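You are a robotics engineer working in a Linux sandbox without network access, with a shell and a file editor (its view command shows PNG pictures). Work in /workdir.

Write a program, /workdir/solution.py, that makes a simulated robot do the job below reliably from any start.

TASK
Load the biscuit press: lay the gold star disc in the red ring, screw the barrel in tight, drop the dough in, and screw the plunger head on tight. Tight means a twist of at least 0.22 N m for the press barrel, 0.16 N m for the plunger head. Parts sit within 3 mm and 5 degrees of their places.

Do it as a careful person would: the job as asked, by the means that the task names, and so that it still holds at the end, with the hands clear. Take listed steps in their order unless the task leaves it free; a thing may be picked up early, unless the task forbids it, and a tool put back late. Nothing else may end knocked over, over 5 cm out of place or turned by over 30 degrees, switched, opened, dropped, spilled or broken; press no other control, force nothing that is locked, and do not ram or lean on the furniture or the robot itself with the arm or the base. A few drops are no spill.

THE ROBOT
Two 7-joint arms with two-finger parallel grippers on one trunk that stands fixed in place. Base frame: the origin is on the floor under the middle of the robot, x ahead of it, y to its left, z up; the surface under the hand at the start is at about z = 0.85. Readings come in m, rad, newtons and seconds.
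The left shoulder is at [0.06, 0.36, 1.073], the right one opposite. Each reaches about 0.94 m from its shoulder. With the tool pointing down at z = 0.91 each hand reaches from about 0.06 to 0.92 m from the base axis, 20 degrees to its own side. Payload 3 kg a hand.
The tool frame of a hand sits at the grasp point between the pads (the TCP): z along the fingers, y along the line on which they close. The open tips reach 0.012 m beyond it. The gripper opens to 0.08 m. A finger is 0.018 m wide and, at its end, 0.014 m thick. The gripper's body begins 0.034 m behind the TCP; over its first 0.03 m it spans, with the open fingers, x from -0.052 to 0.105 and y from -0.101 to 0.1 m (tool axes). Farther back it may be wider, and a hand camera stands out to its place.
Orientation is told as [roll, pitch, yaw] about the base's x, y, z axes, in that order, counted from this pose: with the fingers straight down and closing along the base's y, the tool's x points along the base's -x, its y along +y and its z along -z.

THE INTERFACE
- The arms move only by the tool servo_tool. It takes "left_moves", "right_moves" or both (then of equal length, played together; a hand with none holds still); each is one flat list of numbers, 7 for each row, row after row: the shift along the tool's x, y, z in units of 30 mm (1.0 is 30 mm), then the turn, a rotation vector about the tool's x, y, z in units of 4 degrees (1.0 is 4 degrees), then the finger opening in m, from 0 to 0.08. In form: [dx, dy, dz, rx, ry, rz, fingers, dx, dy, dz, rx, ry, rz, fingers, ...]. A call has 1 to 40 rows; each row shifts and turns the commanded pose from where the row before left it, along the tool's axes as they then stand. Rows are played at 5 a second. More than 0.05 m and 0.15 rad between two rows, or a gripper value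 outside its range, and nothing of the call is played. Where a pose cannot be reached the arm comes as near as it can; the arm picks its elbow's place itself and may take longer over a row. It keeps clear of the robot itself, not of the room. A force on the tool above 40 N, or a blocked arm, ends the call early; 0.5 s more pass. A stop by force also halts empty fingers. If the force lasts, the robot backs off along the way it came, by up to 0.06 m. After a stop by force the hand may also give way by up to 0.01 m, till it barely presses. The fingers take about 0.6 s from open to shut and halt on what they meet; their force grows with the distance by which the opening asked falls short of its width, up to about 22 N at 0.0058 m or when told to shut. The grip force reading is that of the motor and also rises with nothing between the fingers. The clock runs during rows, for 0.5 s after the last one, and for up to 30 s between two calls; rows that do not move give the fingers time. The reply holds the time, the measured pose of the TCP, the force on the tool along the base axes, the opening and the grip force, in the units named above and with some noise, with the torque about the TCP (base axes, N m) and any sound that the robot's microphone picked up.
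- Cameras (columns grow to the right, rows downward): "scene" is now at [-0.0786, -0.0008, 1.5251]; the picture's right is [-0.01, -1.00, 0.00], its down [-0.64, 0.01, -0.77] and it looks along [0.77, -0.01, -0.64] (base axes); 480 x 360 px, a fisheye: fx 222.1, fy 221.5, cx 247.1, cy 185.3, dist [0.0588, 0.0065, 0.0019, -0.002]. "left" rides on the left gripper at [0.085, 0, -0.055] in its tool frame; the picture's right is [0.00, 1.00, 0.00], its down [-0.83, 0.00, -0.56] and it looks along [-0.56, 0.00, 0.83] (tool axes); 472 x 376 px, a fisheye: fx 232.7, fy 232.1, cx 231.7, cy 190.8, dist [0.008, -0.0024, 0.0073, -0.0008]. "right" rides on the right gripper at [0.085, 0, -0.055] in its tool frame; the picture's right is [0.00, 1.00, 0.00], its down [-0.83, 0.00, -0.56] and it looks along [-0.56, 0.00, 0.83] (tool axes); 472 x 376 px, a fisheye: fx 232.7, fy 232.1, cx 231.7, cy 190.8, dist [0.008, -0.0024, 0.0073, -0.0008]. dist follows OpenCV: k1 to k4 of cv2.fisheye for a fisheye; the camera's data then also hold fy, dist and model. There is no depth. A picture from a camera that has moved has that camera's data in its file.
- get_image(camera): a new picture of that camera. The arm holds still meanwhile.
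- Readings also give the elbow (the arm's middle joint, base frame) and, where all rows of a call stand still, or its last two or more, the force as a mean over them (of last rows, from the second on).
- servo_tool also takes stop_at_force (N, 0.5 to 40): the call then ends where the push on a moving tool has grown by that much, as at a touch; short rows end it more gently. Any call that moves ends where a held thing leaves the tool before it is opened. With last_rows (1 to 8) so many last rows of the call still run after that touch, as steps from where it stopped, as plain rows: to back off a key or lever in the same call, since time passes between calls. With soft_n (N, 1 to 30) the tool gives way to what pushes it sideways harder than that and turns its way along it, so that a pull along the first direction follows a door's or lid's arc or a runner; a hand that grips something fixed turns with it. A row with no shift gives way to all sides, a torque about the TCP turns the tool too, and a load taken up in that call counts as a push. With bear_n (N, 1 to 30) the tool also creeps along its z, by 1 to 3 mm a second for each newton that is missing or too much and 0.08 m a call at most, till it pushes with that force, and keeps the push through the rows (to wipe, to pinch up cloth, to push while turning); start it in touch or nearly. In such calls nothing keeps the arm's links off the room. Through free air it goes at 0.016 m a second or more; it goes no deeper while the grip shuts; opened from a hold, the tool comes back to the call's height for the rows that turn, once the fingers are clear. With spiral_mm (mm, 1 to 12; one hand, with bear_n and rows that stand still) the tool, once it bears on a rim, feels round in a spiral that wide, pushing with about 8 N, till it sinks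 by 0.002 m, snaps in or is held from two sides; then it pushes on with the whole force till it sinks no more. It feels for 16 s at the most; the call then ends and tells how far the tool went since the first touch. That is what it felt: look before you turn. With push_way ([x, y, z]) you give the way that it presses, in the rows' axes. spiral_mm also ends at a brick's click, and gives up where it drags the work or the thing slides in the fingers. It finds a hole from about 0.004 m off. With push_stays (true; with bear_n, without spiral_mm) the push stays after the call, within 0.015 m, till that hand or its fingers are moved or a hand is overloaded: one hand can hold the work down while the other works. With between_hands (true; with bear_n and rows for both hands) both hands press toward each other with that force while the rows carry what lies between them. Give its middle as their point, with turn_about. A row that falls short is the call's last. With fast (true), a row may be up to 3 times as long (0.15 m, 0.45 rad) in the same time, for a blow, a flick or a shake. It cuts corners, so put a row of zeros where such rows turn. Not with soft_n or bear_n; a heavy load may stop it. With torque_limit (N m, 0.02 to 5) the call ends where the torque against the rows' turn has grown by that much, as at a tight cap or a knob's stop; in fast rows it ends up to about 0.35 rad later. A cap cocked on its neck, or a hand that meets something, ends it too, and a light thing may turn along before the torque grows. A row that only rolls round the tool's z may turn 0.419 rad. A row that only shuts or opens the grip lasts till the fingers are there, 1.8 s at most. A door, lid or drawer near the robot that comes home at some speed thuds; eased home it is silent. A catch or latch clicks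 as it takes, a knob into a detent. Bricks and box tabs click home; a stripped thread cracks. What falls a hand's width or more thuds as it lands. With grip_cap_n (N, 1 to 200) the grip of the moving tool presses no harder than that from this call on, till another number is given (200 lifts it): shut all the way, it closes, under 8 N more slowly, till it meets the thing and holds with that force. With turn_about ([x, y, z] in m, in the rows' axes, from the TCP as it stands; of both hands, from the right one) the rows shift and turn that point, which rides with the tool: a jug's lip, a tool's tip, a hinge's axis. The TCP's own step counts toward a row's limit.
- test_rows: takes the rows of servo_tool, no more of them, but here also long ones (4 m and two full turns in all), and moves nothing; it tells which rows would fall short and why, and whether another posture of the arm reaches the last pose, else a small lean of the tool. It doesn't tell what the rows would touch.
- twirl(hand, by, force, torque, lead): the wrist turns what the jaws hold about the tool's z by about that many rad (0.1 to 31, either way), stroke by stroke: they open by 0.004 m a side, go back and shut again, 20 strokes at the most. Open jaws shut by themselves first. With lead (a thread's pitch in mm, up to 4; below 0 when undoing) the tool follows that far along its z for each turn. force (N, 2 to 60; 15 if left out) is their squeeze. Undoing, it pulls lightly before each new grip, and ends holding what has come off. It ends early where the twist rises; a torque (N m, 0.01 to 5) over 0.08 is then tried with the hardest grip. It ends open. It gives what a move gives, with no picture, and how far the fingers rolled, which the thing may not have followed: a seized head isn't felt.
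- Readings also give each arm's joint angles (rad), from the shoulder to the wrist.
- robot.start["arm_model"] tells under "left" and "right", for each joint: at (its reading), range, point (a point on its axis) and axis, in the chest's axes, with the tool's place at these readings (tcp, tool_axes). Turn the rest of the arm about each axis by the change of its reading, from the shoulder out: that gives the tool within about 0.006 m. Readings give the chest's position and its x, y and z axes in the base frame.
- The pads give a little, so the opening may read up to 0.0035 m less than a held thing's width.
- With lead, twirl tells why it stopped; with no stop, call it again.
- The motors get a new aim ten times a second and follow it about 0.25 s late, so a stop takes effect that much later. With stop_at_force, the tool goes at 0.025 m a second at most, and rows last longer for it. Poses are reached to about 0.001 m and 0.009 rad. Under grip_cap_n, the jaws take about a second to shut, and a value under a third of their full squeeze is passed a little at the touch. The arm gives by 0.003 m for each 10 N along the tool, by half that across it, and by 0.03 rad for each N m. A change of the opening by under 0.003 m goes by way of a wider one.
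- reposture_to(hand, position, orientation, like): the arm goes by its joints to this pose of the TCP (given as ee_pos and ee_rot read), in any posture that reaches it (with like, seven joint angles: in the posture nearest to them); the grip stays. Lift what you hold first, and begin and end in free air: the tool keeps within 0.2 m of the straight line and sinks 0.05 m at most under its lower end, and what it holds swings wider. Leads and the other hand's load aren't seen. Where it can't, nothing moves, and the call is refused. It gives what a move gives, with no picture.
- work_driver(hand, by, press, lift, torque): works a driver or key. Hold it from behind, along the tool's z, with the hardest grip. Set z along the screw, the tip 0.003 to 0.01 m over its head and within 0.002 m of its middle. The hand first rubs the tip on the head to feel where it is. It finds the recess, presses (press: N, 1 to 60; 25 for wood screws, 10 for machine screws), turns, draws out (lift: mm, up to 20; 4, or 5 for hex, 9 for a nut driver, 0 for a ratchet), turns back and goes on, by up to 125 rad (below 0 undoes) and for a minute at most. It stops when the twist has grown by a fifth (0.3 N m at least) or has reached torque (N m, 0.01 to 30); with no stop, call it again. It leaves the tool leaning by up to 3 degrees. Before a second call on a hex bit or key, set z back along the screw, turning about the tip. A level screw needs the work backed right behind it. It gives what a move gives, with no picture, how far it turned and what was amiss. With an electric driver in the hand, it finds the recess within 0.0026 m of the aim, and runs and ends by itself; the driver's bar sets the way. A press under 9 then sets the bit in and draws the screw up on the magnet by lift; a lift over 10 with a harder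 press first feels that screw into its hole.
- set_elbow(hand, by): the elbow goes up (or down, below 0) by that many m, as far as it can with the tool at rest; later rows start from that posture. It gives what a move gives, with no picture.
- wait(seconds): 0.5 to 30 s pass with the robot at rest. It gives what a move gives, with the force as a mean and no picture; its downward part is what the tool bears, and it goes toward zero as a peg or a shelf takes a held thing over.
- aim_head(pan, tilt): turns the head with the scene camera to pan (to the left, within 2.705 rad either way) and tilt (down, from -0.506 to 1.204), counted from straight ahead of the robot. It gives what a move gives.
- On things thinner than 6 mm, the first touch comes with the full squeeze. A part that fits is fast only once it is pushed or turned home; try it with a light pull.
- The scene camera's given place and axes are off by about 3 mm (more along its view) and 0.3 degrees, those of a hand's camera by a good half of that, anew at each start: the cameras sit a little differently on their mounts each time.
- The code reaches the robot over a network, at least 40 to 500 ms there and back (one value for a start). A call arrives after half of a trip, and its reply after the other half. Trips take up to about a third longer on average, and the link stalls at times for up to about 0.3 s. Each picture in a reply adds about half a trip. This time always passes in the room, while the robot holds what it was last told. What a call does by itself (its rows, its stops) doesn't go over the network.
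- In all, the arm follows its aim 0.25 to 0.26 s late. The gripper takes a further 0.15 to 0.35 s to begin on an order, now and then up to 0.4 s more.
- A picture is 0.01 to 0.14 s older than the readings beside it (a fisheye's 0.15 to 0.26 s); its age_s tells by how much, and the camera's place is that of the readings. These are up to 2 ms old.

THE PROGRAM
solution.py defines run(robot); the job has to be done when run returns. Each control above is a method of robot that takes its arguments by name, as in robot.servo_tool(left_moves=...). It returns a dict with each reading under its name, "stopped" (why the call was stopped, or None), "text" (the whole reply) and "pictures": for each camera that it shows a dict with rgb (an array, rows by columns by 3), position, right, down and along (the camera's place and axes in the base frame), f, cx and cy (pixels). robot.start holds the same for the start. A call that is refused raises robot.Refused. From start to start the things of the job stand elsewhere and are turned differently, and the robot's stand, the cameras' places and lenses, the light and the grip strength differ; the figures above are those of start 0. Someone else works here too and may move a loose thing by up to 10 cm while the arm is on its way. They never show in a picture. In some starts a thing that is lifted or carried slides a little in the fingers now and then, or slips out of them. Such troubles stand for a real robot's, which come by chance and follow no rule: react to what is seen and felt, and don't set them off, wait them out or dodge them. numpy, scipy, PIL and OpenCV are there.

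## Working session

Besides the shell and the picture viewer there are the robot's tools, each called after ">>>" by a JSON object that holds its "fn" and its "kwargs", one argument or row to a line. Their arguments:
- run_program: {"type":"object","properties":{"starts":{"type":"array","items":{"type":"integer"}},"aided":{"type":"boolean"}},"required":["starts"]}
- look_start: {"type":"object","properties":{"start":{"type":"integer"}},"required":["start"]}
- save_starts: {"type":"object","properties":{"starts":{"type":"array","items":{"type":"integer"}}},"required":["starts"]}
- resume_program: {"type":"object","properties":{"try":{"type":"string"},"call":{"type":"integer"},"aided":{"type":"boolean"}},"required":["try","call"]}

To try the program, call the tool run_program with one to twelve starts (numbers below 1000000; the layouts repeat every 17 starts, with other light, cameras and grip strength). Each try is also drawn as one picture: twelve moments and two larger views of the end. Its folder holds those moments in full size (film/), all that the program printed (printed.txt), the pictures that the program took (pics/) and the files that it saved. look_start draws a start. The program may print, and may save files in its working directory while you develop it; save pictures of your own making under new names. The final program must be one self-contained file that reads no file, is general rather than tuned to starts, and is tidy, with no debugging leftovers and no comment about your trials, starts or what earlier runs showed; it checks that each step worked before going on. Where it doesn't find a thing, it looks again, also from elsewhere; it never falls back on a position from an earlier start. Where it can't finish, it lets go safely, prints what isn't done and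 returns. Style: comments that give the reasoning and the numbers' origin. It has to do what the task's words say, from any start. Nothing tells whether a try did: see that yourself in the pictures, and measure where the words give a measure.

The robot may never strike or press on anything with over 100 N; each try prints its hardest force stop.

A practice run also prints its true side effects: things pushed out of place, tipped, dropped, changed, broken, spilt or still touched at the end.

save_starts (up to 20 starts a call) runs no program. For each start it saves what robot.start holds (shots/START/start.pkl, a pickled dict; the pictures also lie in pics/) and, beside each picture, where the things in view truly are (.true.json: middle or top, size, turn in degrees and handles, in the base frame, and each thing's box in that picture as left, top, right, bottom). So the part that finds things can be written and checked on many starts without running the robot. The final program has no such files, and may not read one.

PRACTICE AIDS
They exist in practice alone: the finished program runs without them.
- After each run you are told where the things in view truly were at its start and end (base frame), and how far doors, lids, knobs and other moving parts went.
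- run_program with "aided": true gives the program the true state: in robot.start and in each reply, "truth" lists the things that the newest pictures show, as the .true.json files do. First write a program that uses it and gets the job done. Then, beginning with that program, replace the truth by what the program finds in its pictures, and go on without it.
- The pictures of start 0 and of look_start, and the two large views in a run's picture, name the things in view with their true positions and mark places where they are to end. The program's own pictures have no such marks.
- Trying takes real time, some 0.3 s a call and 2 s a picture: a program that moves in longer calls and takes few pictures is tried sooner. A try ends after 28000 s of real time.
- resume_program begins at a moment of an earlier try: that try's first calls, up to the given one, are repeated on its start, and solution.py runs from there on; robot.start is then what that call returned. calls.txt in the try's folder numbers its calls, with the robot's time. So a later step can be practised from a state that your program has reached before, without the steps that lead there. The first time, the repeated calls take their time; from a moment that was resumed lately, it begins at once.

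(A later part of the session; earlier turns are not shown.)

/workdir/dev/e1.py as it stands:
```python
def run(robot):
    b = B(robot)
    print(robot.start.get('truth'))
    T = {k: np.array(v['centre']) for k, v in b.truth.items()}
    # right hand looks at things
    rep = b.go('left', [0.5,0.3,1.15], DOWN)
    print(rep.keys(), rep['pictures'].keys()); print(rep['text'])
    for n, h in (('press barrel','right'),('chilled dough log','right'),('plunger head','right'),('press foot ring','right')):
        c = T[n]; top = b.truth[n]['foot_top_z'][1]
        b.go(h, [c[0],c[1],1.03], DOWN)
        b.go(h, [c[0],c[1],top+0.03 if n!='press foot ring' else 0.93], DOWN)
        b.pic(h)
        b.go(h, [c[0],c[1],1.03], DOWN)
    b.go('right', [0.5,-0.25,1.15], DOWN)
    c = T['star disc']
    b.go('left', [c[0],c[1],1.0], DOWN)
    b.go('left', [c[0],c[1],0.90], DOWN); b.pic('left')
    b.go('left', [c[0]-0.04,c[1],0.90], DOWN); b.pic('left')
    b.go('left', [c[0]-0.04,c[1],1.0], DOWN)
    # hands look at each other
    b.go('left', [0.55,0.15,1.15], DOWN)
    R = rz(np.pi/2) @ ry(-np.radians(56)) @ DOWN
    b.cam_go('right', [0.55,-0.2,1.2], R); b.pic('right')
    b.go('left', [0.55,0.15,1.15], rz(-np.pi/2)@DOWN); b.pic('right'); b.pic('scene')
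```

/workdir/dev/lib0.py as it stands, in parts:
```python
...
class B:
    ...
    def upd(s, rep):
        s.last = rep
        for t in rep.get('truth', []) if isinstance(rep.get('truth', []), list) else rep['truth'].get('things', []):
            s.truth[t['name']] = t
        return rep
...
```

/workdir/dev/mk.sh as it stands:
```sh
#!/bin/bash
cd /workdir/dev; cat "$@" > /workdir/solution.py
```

>>> {"fn": "run_program", "kwargs": {
  "starts": [0],
  "aided": true
}}

```text
start 0: the program crashed; ended at 4 s after 4 calls; force stops 0; side effects: none; picture: runs/002_start0/film.png
truly, at the start (base frame, m): press foot ring middle [0.621, 0.069, 0.863], turned -72.0 degrees; star disc middle [0.644, 0.274, 0.873], turned -89.0 degrees; chilled dough log middle [0.717, -0.154, 0.885], turned -179.0 degrees; press barrel middle [0.559, -0.193, 0.905], turned -160.0 degrees; plunger head middle [0.746, -0.034, 0.902], turned 75.0 degrees; ribbon disc middle [0.645, 0.202, 0.873], turned -89.0 degrees; disc stand middle [0.644, 0.274, 0.861], turned -89.0 degrees; flower disc middle [0.643, 0.346, 0.873], turned -89.0 degrees; dough dish middle [0.568, -0.035, 0.857], turned -90.0 degrees
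truly, at the end (base frame, m): press foot ring middle [0.621, 0.069, 0.863], turned -72.0 degrees; star disc middle [0.644, 0.274, 0.873], turned -89.0 degrees; chilled dough log middle [0.717, -0.154, 0.885], turned -179.0 degrees; press barrel middle [0.559, -0.193, 0.905], turned -160.0 degrees; plunger head middle [0.746, -0.034, 0.902], turned 75.0 degrees; dough dish middle [0.568, -0.035, 0.857], turned -90.0 degrees; flower disc middle [0.643, 0.346, 0.873], turned -89.0 degrees; ribbon disc middle [0.645, 0.202, 0.873], turned -89.0 degrees; disc stand middle [0.644, 0.274, 0.861], turned -89.0 degrees; pastry brush middle [0.87, -0.35, 0.855], turned -78.0 degrees; tapered steel bowl middle [0.91, -0.03, 0.88], turned -90.0 degrees
4], 'yaw': -90.0, 'tilt': 0, 'foot_top_z': [0.85, 0.864]}]
go left [0.5  0.3  1.15] err [ 0.1 -0.3 -0.3] 0.11 F [0.2, -0.2, 0.0] T [0.01, 0.0, -0.02] w 0.0801 None t 1.2
dict_keys(['stopped', 'text', 'time_s', 'left_ee_pos', 'left_ee_rot', 'left_ft_force', 'left_wrist_torque', 'left_gripper_width', 'left_finger_force', 'left_joint angles', 'left_elbow', 'right_ee_pos', 'right_ee_rot', 'right_ft_force', 'right_wrist_torque', 'right_gripper_width', 'right_finger_force', 'right_joint angles', 'right_elbow', "left joints allow a turn about the tool's z of", 'chest position', 'chest axes', 'head pan, tilt', 'truth', 'pictures']) dict_keys([])
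time_s: 1.2
left_ee_pos: [0.5001, 0.2997, 1.1497]
left_ee_rot: [-0.002, 0.0, 0.0]
left_ft_force: [0.2, -0.2, 0.0]
left_wrist_torque: [0.01, 0.0, -0.02]
left_gripper_width: 0.0801
left_finger_force: 0.0
left_joint angles: [0.08, -0.363, 0.049, 2.25, 0.021, 1.253, 0.119]
left_elbow: [0.0265, 0.3614, 1.396]
right_ee_pos: [0.5455, -0.2718, 1.1719]
right_ee_rot: [0.0, 0.0, 0.0]
right_ft_force: [0.8, 1.0, -0.4]
right_wrist_torque: [0.06, -0.02, -0.01]
right_gripper_width: 0.0801
right_finger_force: 0.1
right_joint angles: [0.091, -0.216, 0.08, 2.049, 0.017, 1.307, 0.166]
right_elbow: [0.0731, -0.3503, 1.4039]
left joints allow a turn about the tool's z of: [4.712, -2.094]
chest position: [-0.0, -0.0001, 1.073]
chest axes: [[1.0, 0.0, -0.0001], [0.0, 1.0, 0.0001], [0.0001, -0.0001, 1.0]]
head pan, tilt: [-0.009, 0.689]
go right [ 0.559 -0.193  1.03 ] err [ 0.2 -0.6  0. ] 0.11 F [-0.1, -1.2, 0.0] T [-0.02, -0.02, 0.03] w 0.0801 None t 2.8
go right [ 0.559 -0.193  0.99 ] err [-0.9  0.1 -0.7] 0.0 F [-0.1, -0.1, 0.4] T [0.0, -0.02, 0.01] w 0.0801 None t 3.9
Traceback (most recent call last):
  File "solution.py", line 66, in run
    b.go(h, [c[0],c[1],1.03], DOWN)
    ~~~~^^^^^^^^^^^^^^^^^^^^^^^^^^^
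  File "solution.py", line 41, in go
    rep = s.play(h, s.rows(h, p, R, grip, step, turn), **kw)
                    ~~~~~~^^^^^^^^^^^^^^^^^^^^^^^^^^^
  File "solution.py", line 24, in rows
    p0, R0 = start or s.pose(h)
                      ~~~~~~^^^
  File "solution.py", line 22, in pose
    return np.array(s.last[h+'_ee_pos']), tool_R(s.last[h+'_ee_rot'])
                    ~~~~~~^^^^^^^^^^^^^
KeyError: 'right_ee_pos'
```

```bash
cd /workdir/dev && sed -i 's/        s.last = rep$/        s.last = {**s.last, **rep}/' lib0.py && ./mk.sh lib0.py e1.py; ls -R ../runs; cat ../runs/002_start0/calls.txt
```

```text
../runs:
002_start0

../runs/002_start0:
calls.txt
film
film.png
pics
printed.txt
solution.py

../runs/002_start0/film:
00_0s.png
01_0s.png
02_0s.png
03_0s.png
04_0s.png
05_0s.png
06_4s.png
07_4s.png
08_4s.png
09_4s.png
10_4s.png
11_4s.png

../runs/002_start0/pics:
000_left.json
000_left.png
000_right.json
000_right.png
000_scene.json
000_scene.png
004_right.json
004_right.png
1 1.2 s servo_tool
2 2.8 s servo_tool
3 3.9 s servo_tool
4 4.2 s get_image
```

>>> {"fn": "run_program", "kwargs": {
  "starts": [0],
  "aided": true
}}

```text
start 0: the program ran to its end; ended at 34 s after 30 calls; force stops 0; side effects: none; picture: runs/003_start0/film.png
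truly, at the start (base frame, m): press foot ring middle [0.621, 0.069, 0.863], turned -72.0 degrees; star disc middle [0.644, 0.274, 0.873], turned -89.0 degrees; chilled dough log middle [0.717, -0.154, 0.885], turned -179.0 degrees; press barrel middle [0.559, -0.193, 0.905], turned -160.0 degrees; plunger head middle [0.746, -0.034, 0.902], turned 75.0 degrees; ribbon disc middle [0.645, 0.202, 0.873], turned -89.0 degrees; disc stand middle [0.644, 0.274, 0.861], turned -89.0 degrees; flower disc middle [0.643, 0.346, 0.873], turned -89.0 degrees; dough dish middle [0.568, -0.035, 0.857], turned -90.0 degrees
truly, at the end (base frame, m): press foot ring middle [0.621, 0.069, 0.863], turned -72.0 degrees; star disc middle [0.644, 0.274, 0.873], turned -89.0 degrees; chilled dough log middle [0.717, -0.154, 0.885], turned -179.0 degrees; press barrel middle [0.525, -0.258, 0.905], turned -157.0 degrees; plunger head middle [0.746, -0.034, 0.902], turned 75.0 degrees; ribbon disc middle [0.645, 0.202, 0.873], turned -89.0 degrees; disc stand middle [0.644, 0.274, 0.861], turned -89.0 degrees; dough dish middle [0.568, -0.035, 0.857], turned -90.0 degrees; flower disc middle [0.643, 0.346, 0.873], turned -89.0 degrees
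e tool's z of: [4.712, -2.094]
chest position: [-0.0, 0.0, 1.073]
chest axes: [[1.0, 0.0, -0.0001], [0.0, 1.0, 0.0], [0.0001, 0.0, 1.0]]
head pan, tilt: [-0.009, 0.689]
go right [ 0.559 -0.193  1.03 ] err [-0.5 -1.2  0.7] 0.11 F [-0.6, -0.3, 1.1] T [0.03, -0.03, 0.02] w 0.0801 None t 2.8
go right [ 0.559 -0.193  0.99 ] err [ 0.5 -0.2 -1.5] 0.0 F [-0.1, -0.2, 0.6] T [-0.01, 0.01, 0.0] w 0.0801 None t 3.9
go right [ 0.559 -0.193  1.03 ] err [0.  0.4 1.7] 0.0 F [0.7, -0.7, 0.0] T [0.0, 0.01, 0.04] w 0.0801 None t 5.3
go right [ 0.717 -0.154  1.03 ] err [ 0.6  0.8 -0.1] 0.11 F [-0.1, -0.3, -0.1] T [0.0, -0.03, 0.01] w 0.0801 None t 6.9
go right [ 0.717 -0.154  0.95 ] err [ 0.5 -0.4 -1. ] 0.0 F [0.0, 0.3, -0.7] T [0.01, -0.03, 0.0] w 0.0801 None t 7.9
go right [ 0.717 -0.154  1.03 ] err [-0.5  1.1 -0.1] 0.0 F [-0.5, -0.3, -1.3] T [0.05, 0.0, -0.03] w 0.0801 None t 9.3
go right [ 0.746 -0.034  1.03 ] err [-1.7 -2.4  2.1] 0.11 F [-0.2, 0.0, 0.6] T [0.01, -0.01, -0.06] w 0.0801 None t 10.7
go right [ 0.746 -0.034  0.985] err [1.9 1.6 0.1] 0.0 F [0.3, 0.6, 0.0] T [0.07, -0.01, 0.0] w 0.0801 None t 11.7
go right [ 0.746 -0.034  1.03 ] err [-1.2 -0.1  0.3] 0.0 F [0.1, -0.5, 0.2] T [0.0, -0.01, -0.03] w 0.0801 None t 12.9
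go right [0.621 0.069 1.03 ] err [-0.2 -0.2 -2.4] 0.17 F [0.4, 0.7, -0.4] T [0.03, -0.02, 0.0] w 0.0801 None t 14.6
go right [0.621 0.069 0.93 ] err [0.2 1.7 1.7] 0.52 F [-0.9, -0.8, 0.2] T [0.03, -0.01, -0.01] w 0.0801 None t 15.8
go right [0.621 0.069 1.03 ] err [-0.6 -1.4 -1.5] 0.16 F [-0.1, 0.7, 0.0] T [0.0, -0.03, 0.01] w 0.0801 None t 17.2
go right [ 0.5  -0.25  1.15] err [ 2.9 -0.5  1.2] 0.16 F [0.2, 0.3, -0.7] T [-0.01, 0.0, 0.01] w 0.0801 None t 19.8
go left [0.644 0.274 1.   ] err [-0.4  0.   0.7] 0.06 F [0.3, -0.2, -0.3] T [0.01, 0.0, -0.04] w 0.0801 None t 21.6
go left [0.644 0.274 0.9  ] err [ 1.7 -0.5  2. ] 0.0 F [-0.4, -0.6, 0.2] T [0.0, 0.0, -0.04] w 0.0801 None t 22.8
go left [0.604 0.274 0.9  ] err [-1.4  0.5 -0.9] 0.11 F [0.6, 0.1, 0.3] T [0.01, -0.01, 0.02] w 0.0801 None t 24.0
go left [0.604 0.274 1.   ] err [1.  0.2 1. ] 0.0 F [0.1, -0.4, -0.2] T [0.0, -0.02, -0.01] w 0.0801 None t 25.4
go left [0.55 0.15 1.15] err [-0.2  0.9  0.1] 0.11 F [-0.3, 0.6, -0.3] T [-0.03, 0.07, 0.01] w 0.0801 None t 27.2
go right [ 0.55   -0.1069  1.2397] err [-1.9  1.   0.7] 0.48 F [0.1, 0.4, 0.7] T [0.04, -0.02, 0.01] w 0.0801 None t 30.6
go left [0.55 0.15 1.15] err [-1.1 -0.6 -1.8] 0.21 F [0.3, -0.5, 0.2] T [0.03, 0.0, -0.01] w 0.0801 None t 33.9
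```

```bash
cd /workdir; cat > dev/mont.py <<'EOF'
import sys
from PIL import Image, ImageDraw
import argparse
ap=argparse.ArgumentParser(); ap.add_argument('files',nargs='+'); ap.add_argument('-c',type=int,default=3); ap.add_argument('-s',type=float,default=1); ap.add_argument('-b',type=int,nargs=4); ap.add_argument('-o',default='/tmp/m.png')
a=ap.parse_args()
ims=[Image.open(f).convert('RGB') for f in a.files]
if a.b: ims=[i.crop(a.b) for i in ims]
ims=[i.resize((int(i.width*a.s),int(i.height*a.s)),Image.BICUBIC) for i in ims]
w=max(i.width for i in ims);h=max(i.height for i in ims)
W=Image.new('RGB',(w*min(a.c,len(ims)),h*((len(ims)+a.c-1)//a.c)))
for k,i in enumerate(ims):
    ImageDraw.Draw(i).text((3,3),a.files[k].split('/')[-1],fill=(255,255,0))
    W.paste(i,(w*(k%a.c),h*(k//a.c)))
W.save(a.o)
EOF
ls runs/003_start0/pics/*.png; python3 dev/mont.py $(ls runs/003_start0/pics/*.png | grep -v 000_) -s 1.4
```

```text
runs/003_start0/pics/000_left.png
runs/003_start0/pics/000_right.png
runs/003_start0/pics/000_scene.png
runs/003_start0/pics/004_right.png
runs/003_start0/pics/009_right.png
runs/003_start0/pics/014_right.png
runs/003_start0/pics/019_right.png
runs/003_start0/pics/025_left.png
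runs/003_start0/pics/027_left.png
runs/003_start0/pics/032_right.png
runs/003_start0/pics/035_right.png
runs/003_start0/pics/036_scene.png
```

View /tmp/m.png

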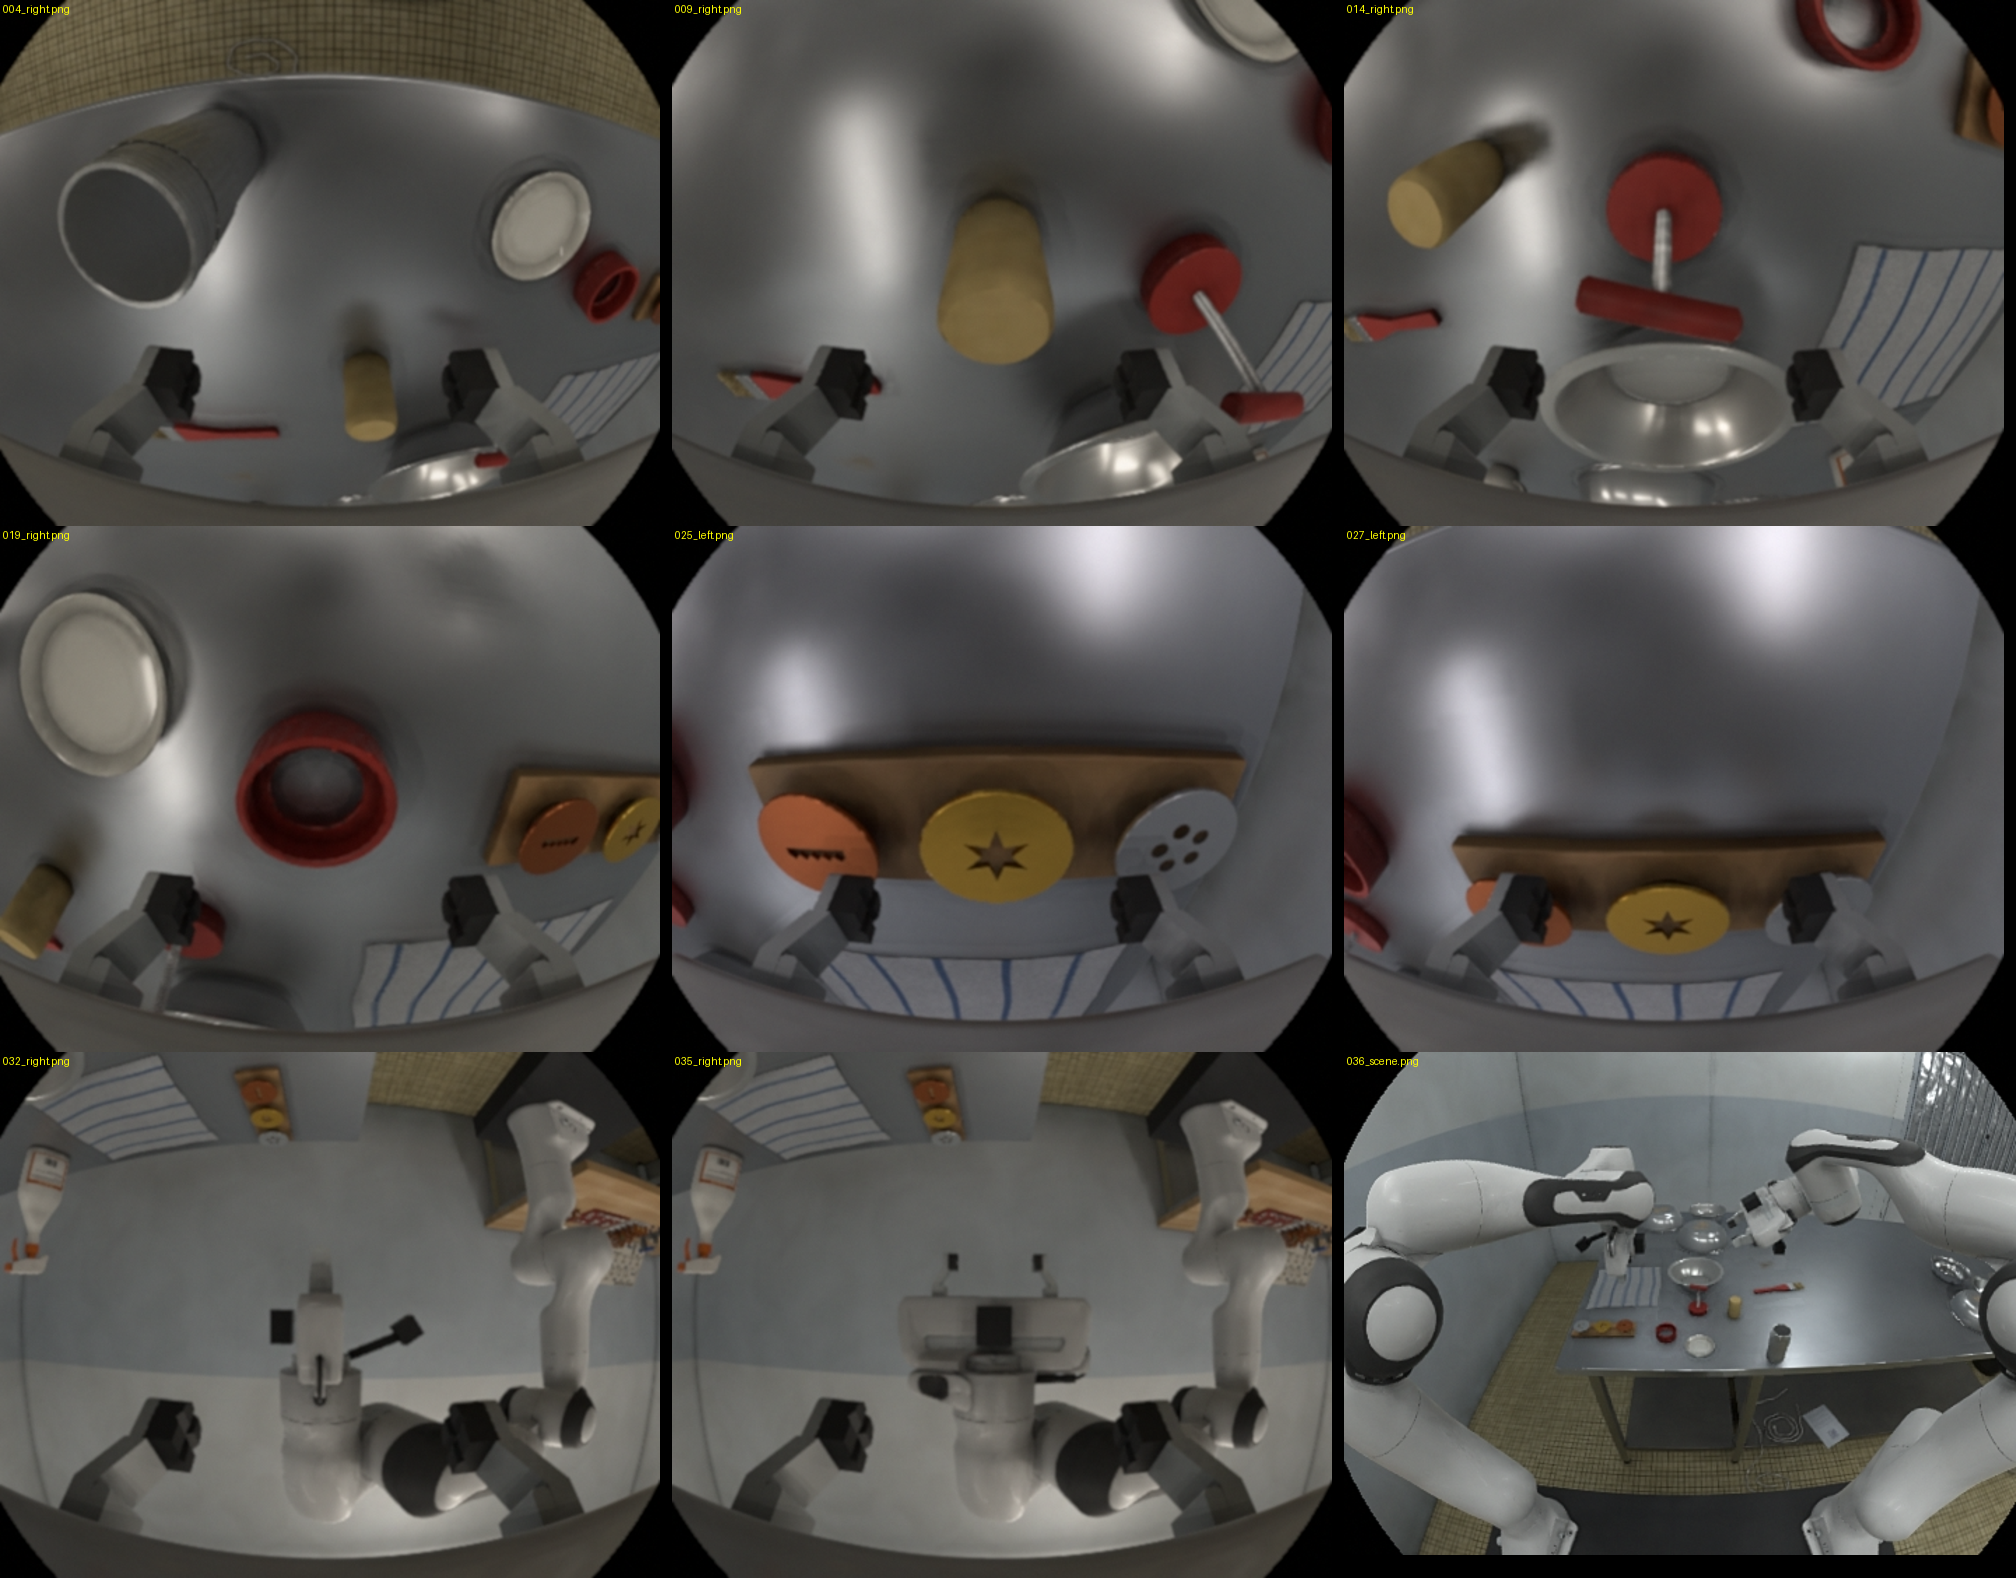

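View /workdir/runs/003_start0/film.png

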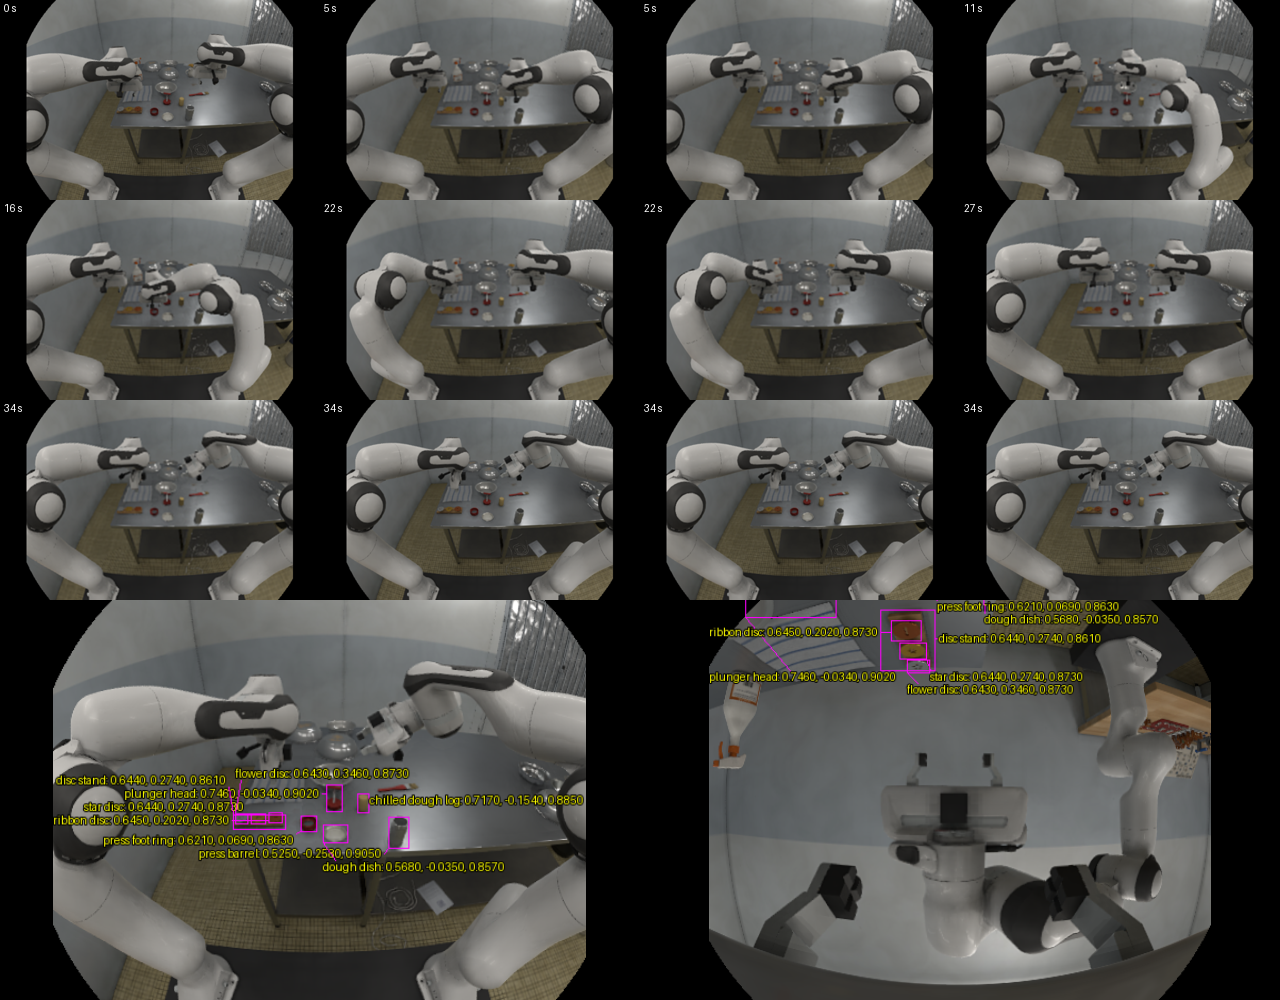

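```bash
cd /workdir/dev; cat > cam.py <<'EOF'
import numpy as np, json, cv2
from PIL import Image
def load(path):
    p=json.load(open(path.replace('.png','.json')))
    p={k:(np.array(v) if isinstance(v,list) else v) for k,v in p.items()}
    p['rgb']=np.array(Image.open(path).convert('RGB'))
    return p
def project(p,X):
    X=np.asarray(X,float); D=X-p['position']
    x=D@p['right'];y=D@p['down'];z=D@p['along']
    r=np.hypot(x,y)+1e-12; t=np.arctan2(r,z); k=p['dist']; t2=t*t
    td=t*(1+t2*(k[0]+t2*(k[1]+t2*(k[2]+t2*k[3]))))
    return np.stack([p['cx']+p['f']*td*x/r,p['cy']+p['fy']*td*y/r],-1)
def rays(p,uv):
    uv=np.asarray(uv,float); a=(uv[...,0]-p['cx'])/p['f']; b=(uv[...,1]-p['cy'])/p['fy']
    td=np.hypot(a,b)+1e-12; t=td.copy(); k=p['dist']
    for _ in range(8):
        t2=t*t; t=td/(1+t2*(k[0]+t2*(k[1]+t2*(k[2]+t2*k[3]))))
    s=np.sin(t)/td
    return (s*a)[...,None]*p['right']+(s*b)[...,None]*p['down']+np.cos(t)[...,None]*p['along']
def plane(p,o,u,v,half,res):
    n=int(2*half/res); g=(np.arange(n)+.5)*res-half
    X=np.array(o)+g[None,:,None]*np.array(u,float)+g[:,None,None]*np.array(v,float)
    uv=project(p,X).astype(np.float32)
    return cv2.remap(p['rgb'],uv[...,0],uv[...,1],cv2.INTER_CUBIC)
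def grid(im,half,res,step=0.01):
    im=im.copy(); n=im.shape[0]
    for k in range(-int(half/step),int(half/step)+1):
        q=int(round((k*step+half)/res))
        if 0<=q<n:
            c=(0,255,255) if k else (255,0,255)
            im[q,::4]=c; im[::4,q]=c
    return im
def gamma(im,g=0.6): return (255*(im/255.)**g).astype(np.uint8)
EOF
python3 -c "
from cam import *
R='../runs/003_start0/pics/'
a=load(R+'019_right.png'); 
ims=[grid(gamma(plane(a,[0.621,0.069,0.877],[0,1,0],[1,0,0],0.06,0.0002)),0.06,0.0002)]
a=load(R+'025_left.png'); ims.append(grid(gamma(plane(a,[0.644,0.274,0.875],[0,1,0],[1,0,0],0.06,0.0002)),0.06,0.0002))
a=load(R+'004_right.png'); ims.append(grid(gamma(plane(a,[0.525,-0.258,0.96],[0,1,0],[1,0,0],0.06,0.0002)),0.06,0.0002))
a=load(R+'014_right.png'); ims.append(grid(gamma(plane(a,[0.746,-0.034,0.948],[0,1,0],[1,0,0],0.06,0.0002)),0.06,0.0002))
a=load(R+'032_right.png'); ims.append(grid(gamma(plane(a,[0.55,0.15,1.2],[1,0,0],[0,0,-1],0.12,0.0004)),0.12,0.0004))
a=load(R+'035_right.png'); ims.append(grid(gamma(plane(a,[0.55,0.15,1.2],[1,0,0],[0,0,-1],0.12,0.0004)),0.12,0.0004))
Image.fromarray(np.vstack([np.hstack(ims[:3]),np.hstack(ims[3:])])).save('/tmp/m.png')
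"
```

```text
(no output)
```

View /tmp/m.png

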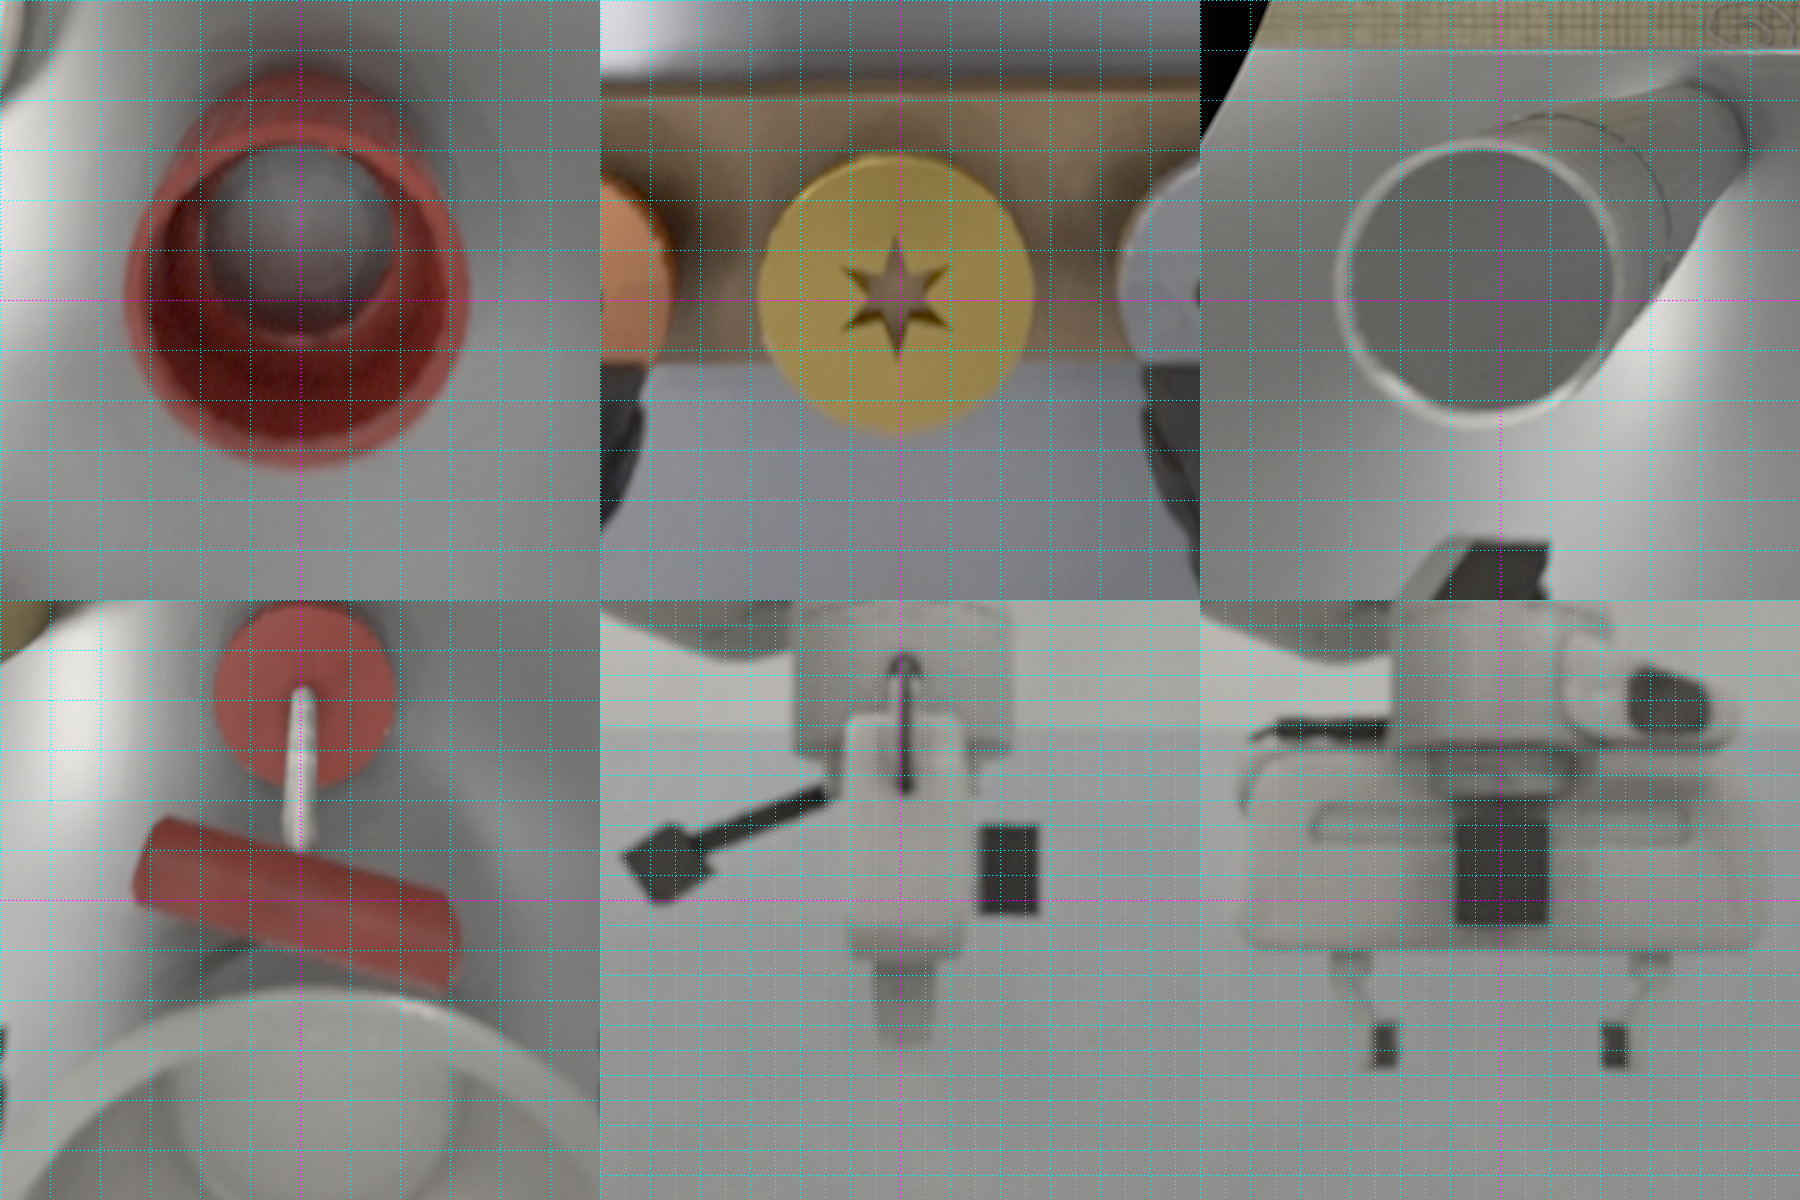

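```bash
cd /workdir/dev && cat > lib0.py <<'EOF'
import numpy as np, cv2, pickle, time
from scipy.spatial.transform import Rotation as Rot

DOWN = np.diag([-1.0, 1.0, -1.0])
def rz(a): return Rot.from_rotvec([0,0,a]).as_matrix()
def ry(a): return Rot.from_rotvec([0,a,0]).as_matrix()
def rx(a): return Rot.from_rotvec([a,0,0]).as_matrix()
def tool_R(rpy): return Rot.from_euler('xyz', rpy).as_matrix() @ DOWN
def yawR(deg): return rz(np.radians(deg)) @ DOWN

class B:
    def __init__(s, robot):
        s.r = robot; s.last = dict(robot.start); s.n=0
        s.grip = {h: (0.0 if robot.start[h+'_finger_force']>5 else min(0.08, robot.start[h+'_gripper_width'])) for h in ('left','right')}
        s.truth = {}
        s.upd(robot.start)
        s.cmd = {h: s.pose(h) for h in ('left','right')}
    def upd(s, rep):
        s.last = {**s.last, **rep}
        for t in rep.get('truth', []):
            s.truth[t['name']] = t
        return rep
    def T(s, n): return np.array(s.truth[n]['centre'])
    def tr(s, *names):
        s.pic('scene')
        for n in names:
            t = s.truth[n]; print('   TRUTH', {k:v for k,v in t.items() if k not in ('box','size')})
    def pose(s, h):
        return np.array(s.last[h+'_ee_pos']), tool_R(s.last[h+'_ee_rot'])
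    def sync(s, h): s.cmd[h] = s.pose(h)
    def rows(s, h, p1, R1, grip=None, step=0.04, turn=0.13, start=None):
        p0, R0 = start or s.cmd[h]
        g = s.grip[h] if grip is None else grip
        rv = Rot.from_matrix(R0.T @ R1).as_rotvec()
        n = int(max(1, np.ceil(np.linalg.norm(p1-p0)/step), np.ceil(np.linalg.norm(rv)/turn)))
        out = []
        for i in range(n):
            R = R0 @ Rot.from_rotvec(rv*i/n).as_matrix()
            out.append(list(R.T @ (p1-p0)/n/0.03) + list(rv/n/np.radians(4)) + [g])
        return out
    def play(s, h, rows, **kw):
        for i in range(0, len(rows), 40):
            rep = s.upd(s.r.servo_tool(**{h+'_moves': [float(x) for r in rows[i:i+40] for x in r]}, **kw))
            s.grip[h] = rows[min(i+39, len(rows)-1)][6]
            p, R = s.cmd[h]
            for r in rows[i:i+40]:
                p = p + R @ np.array(r[:3])*0.03; R = R @ Rot.from_rotvec(np.array(r[3:6])*np.radians(4)).as_matrix()
            s.cmd[h] = (p, R)
            if rep['stopped'] or 'bear_n' in kw or 'soft_n' in kw: s.sync(h)
            if rep['stopped']: break
        s.extra(rep)
        return rep
    def extra(s, rep):
        skip = ('time_s','left_','right_','chest','head pan','left joints','right joints','truth')
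        for l in rep['text'].split('\n'):
            if not l.startswith(skip): print('      |', l[:400])
    def show(s, tag, h, rep):
        print(tag, h[0], rep[h+'_ee_pos'], np.round(np.degrees(rep[h+'_ee_rot']),1), 'F', rep[h+'_ft_force'], 'T', rep[h+'_wrist_torque'], 'w', rep[h+'_gripper_width'], rep[h+'_finger_force'], 't', rep['time_s'])
    def go(s, h, p, R, grip=None, step=0.04, turn=0.13, still=0, **kw):
        p = np.array(p, float)
        rows = s.rows(h, p, R, grip, step, turn)
        rep = s.play(h, rows + [[0]*6+[rows[-1][6]]]*still, **kw)
        q, Q = s.pose(h)
        s.show('go err %s %.1f' % (np.round((q-p)*1000,1), np.degrees(Rot.from_matrix(Q.T@R).magnitude())), h, rep)
        return rep
    def fingers(s, h, w, **kw):
        rep = s.play(h, [[0,0,0,0,0,0,w]], **kw)
        s.show('fingers %.3f'%w, h, rep)
        return rep
    def pic(s, c, name=None):
        rep = s.upd(s.r.get_image(camera=c))
        return rep['pictures'][c]
    def wait(s, h, t=1.0):
        rep = s.upd(s.r.wait(seconds=t)); s.show('wait', h, rep); return rep
    def cam_go(s, h, cam_pos, R):
        return s.go(h, np.array(cam_pos) - R @ np.array([0.085,0,-0.055]), R, still=2)
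RING,DISC,BAR,DOUGH,HEAD='press foot ring','star disc','press barrel','chilled dough log','plunger head'
EOF
cat > e2.py <<'EOF'
def run(robot):
    b = B(robot)
    h='left'
    d=b.T(DISC); R=yawR(b.truth[DISC]['yaw'])
    print(b.last['left_joint angles'])
    b.go(h,[d[0],d[1],0.95],R,still=2); print(b.last['left_joint angles'])
    b.tr(DISC); d=b.T(DISC)
    b.go(h,[d[0],d[1],0.8805],R,grip=0.07,step=0.02,still=2); b.pic(h)
    b.fingers(h,0.0,grip_cap_n=12); b.pic(h)
    b.go(h,[d[0],d[1],1.0],R,still=1); b.pic(h); b.tr(DISC,RING)
    r=b.T(RING)
    b.go(h,[r[0],r[1],1.0],R,still=1); b.tr(DISC,RING); r=b.T(RING)
    b.go(h,[r[0],r[1],0.90],R,still=2); b.pic(h); b.tr(DISC)
    b.go(h,[r[0],r[1],0.88],R,step=0.002,stop_at_force=3); b.pic(h); b.tr(DISC,RING)
    b.fingers(h,0.065); b.pic(h)
    b.go(h,[r[0],r[1],0.93],R,grip=0.08,still=2); b.pic(h); b.tr(DISC,RING)
    b.go(h,[r[0],r[1],1.05],R)
    b.go(h,[0.5,0.3,1.1],DOWN)
    h='right'; R=yawR(60)
    for _ in range(2):
        c=b.T(BAR); b.go(h,[c[0],c[1],1.02],R,still=2); b.tr(BAR)
    b.pic(h)
    b.go(h,[c[0],c[1],0.945],R,step=0.02,still=1)
    b.fingers(h,0.0); b.pic(h)
    b.go(h,[c[0],c[1],1.08],R); b.wait(h)
    r=b.T(RING)
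    b.go(h,[r[0],r[1],1.08],R); b.tr(RING,BAR); r=b.T(RING)
    b.go(h,[r[0],r[1],0.985],R,still=2); b.pic(h)
    b.go(h,[r[0],r[1],0.955],R,step=0.002,stop_at_force=4); b.pic(h); b.tr(RING,BAR,DISC)
    for k in range(8):
        rep=b.play(h,[[0,0,0,0,0,1.875,0]]*3,bear_n=8); b.show('turn',h,rep); b.tr(RING,BAR)
EOF
./mk.sh lib0.py e2.py
```

```text
(no output)
```

>>> {"fn": "run_program", "kwargs": {
  "starts": [0],
  "aided": true
}}

```text
start 0: the program ran to its end; ended at 53 s after 57 calls; force stops 0; side effects: press barrel is still touched; picture: runs/004_start0/film.png
truly, at the start (base frame, m): press foot ring middle [0.621, 0.069, 0.863], turned -72.0 degrees; star disc middle [0.644, 0.274, 0.873], turned -89.0 degrees; chilled dough log middle [0.717, -0.154, 0.885], turned -179.0 degrees; press barrel middle [0.559, -0.193, 0.905], turned -160.0 degrees; plunger head middle [0.746, -0.034, 0.902], turned 75.0 degrees; ribbon disc middle [0.645, 0.202, 0.873], turned -89.0 degrees; disc stand middle [0.644, 0.274, 0.861], turned -89.0 degrees; flower disc middle [0.643, 0.346, 0.873], turned -89.0 degrees; dough dish middle [0.568, -0.035, 0.857], turned -90.0 degrees
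truly, at the end (base frame, m): press foot ring middle [0.622, 0.07, 0.864], turned -80.0 degrees; star disc middle [0.623, 0.069, 0.864], turned -97.0 degrees; chilled dough log middle [0.717, -0.154, 0.885], turned -179.0 degrees; press barrel middle [0.622, 0.07, 0.928], turned 27.0 degrees; plunger head middle [0.746, -0.034, 0.902], turned 75.0 degrees; dough dish middle [0.568, -0.035, 0.857], turned -90.0 degrees; ribbon disc middle [0.645, 0.202, 0.873], turned -89.0 degrees; disc stand middle [0.644, 0.274, 0.861], turned -89.0 degrees; flower disc middle [0.643, 0.346, 0.873], turned -89.0 degrees; tapered steel bowl middle [0.91, -0.03, 0.88], turned -90.0 degrees; drying cloth middle [0.902, 0.239, 0.851]
entre': [0.622, 0.068, 0.864], 'yaw': -74.0, 'tilt': 0, 'foot_top_z': [0.85, 0.877]}
   TRUTH {'name': 'press barrel', 'centre': [0.622, 0.068, 0.929], 'yaw': 154.0, 'tilt': 0, 'foot_top_z': [0.874, 0.984]}
turn r [0.6224, 0.0693, 0.9687] [ 0.  -0.3 -7.5] F [-0.5, -0.2, 5.3] T [-0.04, 0.06, 0.02] w 0.055 21.6 t 46.0
   TRUTH {'name': 'press foot ring', 'centre': [0.622, 0.069, 0.864], 'yaw': -75.0, 'tilt': 0, 'foot_top_z': [0.85, 0.877]}
   TRUTH {'name': 'press barrel', 'centre': [0.622, 0.069, 0.928], 'yaw': 132.0, 'tilt': 0, 'foot_top_z': [0.873, 0.983]}
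turn r [0.6231, 0.0698, 0.9684] [  0.   -0.1 -30. ] F [1.8, -0.5, 4.9] T [-0.11, -0.1, 0.01] w 0.055 21.9 t 47.4
   TRUTH {'name': 'press foot ring', 'centre': [0.622, 0.07, 0.864], 'yaw': -78.0, 'tilt': 0, 'foot_top_z': [0.85, 0.877]}
   TRUTH {'name': 'press barrel', 'centre': [0.622, 0.07, 0.928], 'yaw': 110.0, 'tilt': 0, 'foot_top_z': [0.873, 0.983]}
turn r [0.6228, 0.0695, 0.9682] [  0.1  -0.1 -52.7] F [1.1, -0.8, 6.4] T [-0.09, 0.05, -0.01] w 0.055 21.9 t 48.8
   TRUTH {'name': 'press foot ring', 'centre': [0.622, 0.07, 0.863], 'yaw': -78.0, 'tilt': 0, 'foot_top_z': [0.85, 0.877]}
   TRUTH {'name': 'press barrel', 'centre': [0.622, 0.07, 0.928], 'yaw': 87.0, 'tilt': 0, 'foot_top_z': [0.873, 0.983]}
turn r [0.6225, 0.069, 0.9682] [  0.1  -0.1 -74.8] F [1.4, -0.6, 5.9] T [-0.1, 0.12, -0.01] w 0.055 22.4 t 50.1
   TRUTH {'name': 'press foot ring', 'centre': [0.622, 0.07, 0.864], 'yaw': -78.0, 'tilt': 0, 'foot_top_z': [0.85, 0.877]}
   TRUTH {'name': 'press barrel', 'centre': [0.622, 0.07, 0.928], 'yaw': 65.0, 'tilt': 0, 'foot_top_z': [0.873, 0.983]}
turn r [0.622, 0.0691, 0.968] [ -0.1   0.3 -97.7] F [0.8, -1.4, 5.6] T [0.03, -0.03, 0.06] w 0.055 22.3 t 51.6
   TRUTH {'name': 'press foot ring', 'centre': [0.622, 0.07, 0.864], 'yaw': -78.0, 'tilt': 0, 'foot_top_z': [0.85, 0.877]}
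   TRUTH {'name': 'press barrel', 'centre': [0.622, 0.07, 0.928], 'yaw': 42.0, 'tilt': 0, 'foot_top_z': [0.873, 0.983]}
      | right hand out of reach, approached as far as the arm can: row 3 (row 3: joint 7 at its end (1 is at the shoulder); short by 0.0 m and 0.105 rad)
turn r [0.6218, 0.0693, 0.9673] [  -0.3    0.2 -113.5] F [-0.9, -1.4, 4.5] T [0.02, 0.18, 0.05] w 0.055 22.2 t 53.1
   TRUTH {'name': 'press foot ring', 'centre': [0.622, 0.07, 0.864], 'yaw': -80.0, 'tilt': 0, 'foot_top_z': [0.85, 0.877]}
   TRUTH {'name': 'press barrel', 'centre': [0.622, 0.07, 0.928], 'yaw': 27.0, 'tilt': 0, 'foot_top_z': [0.873, 0.983]}
```

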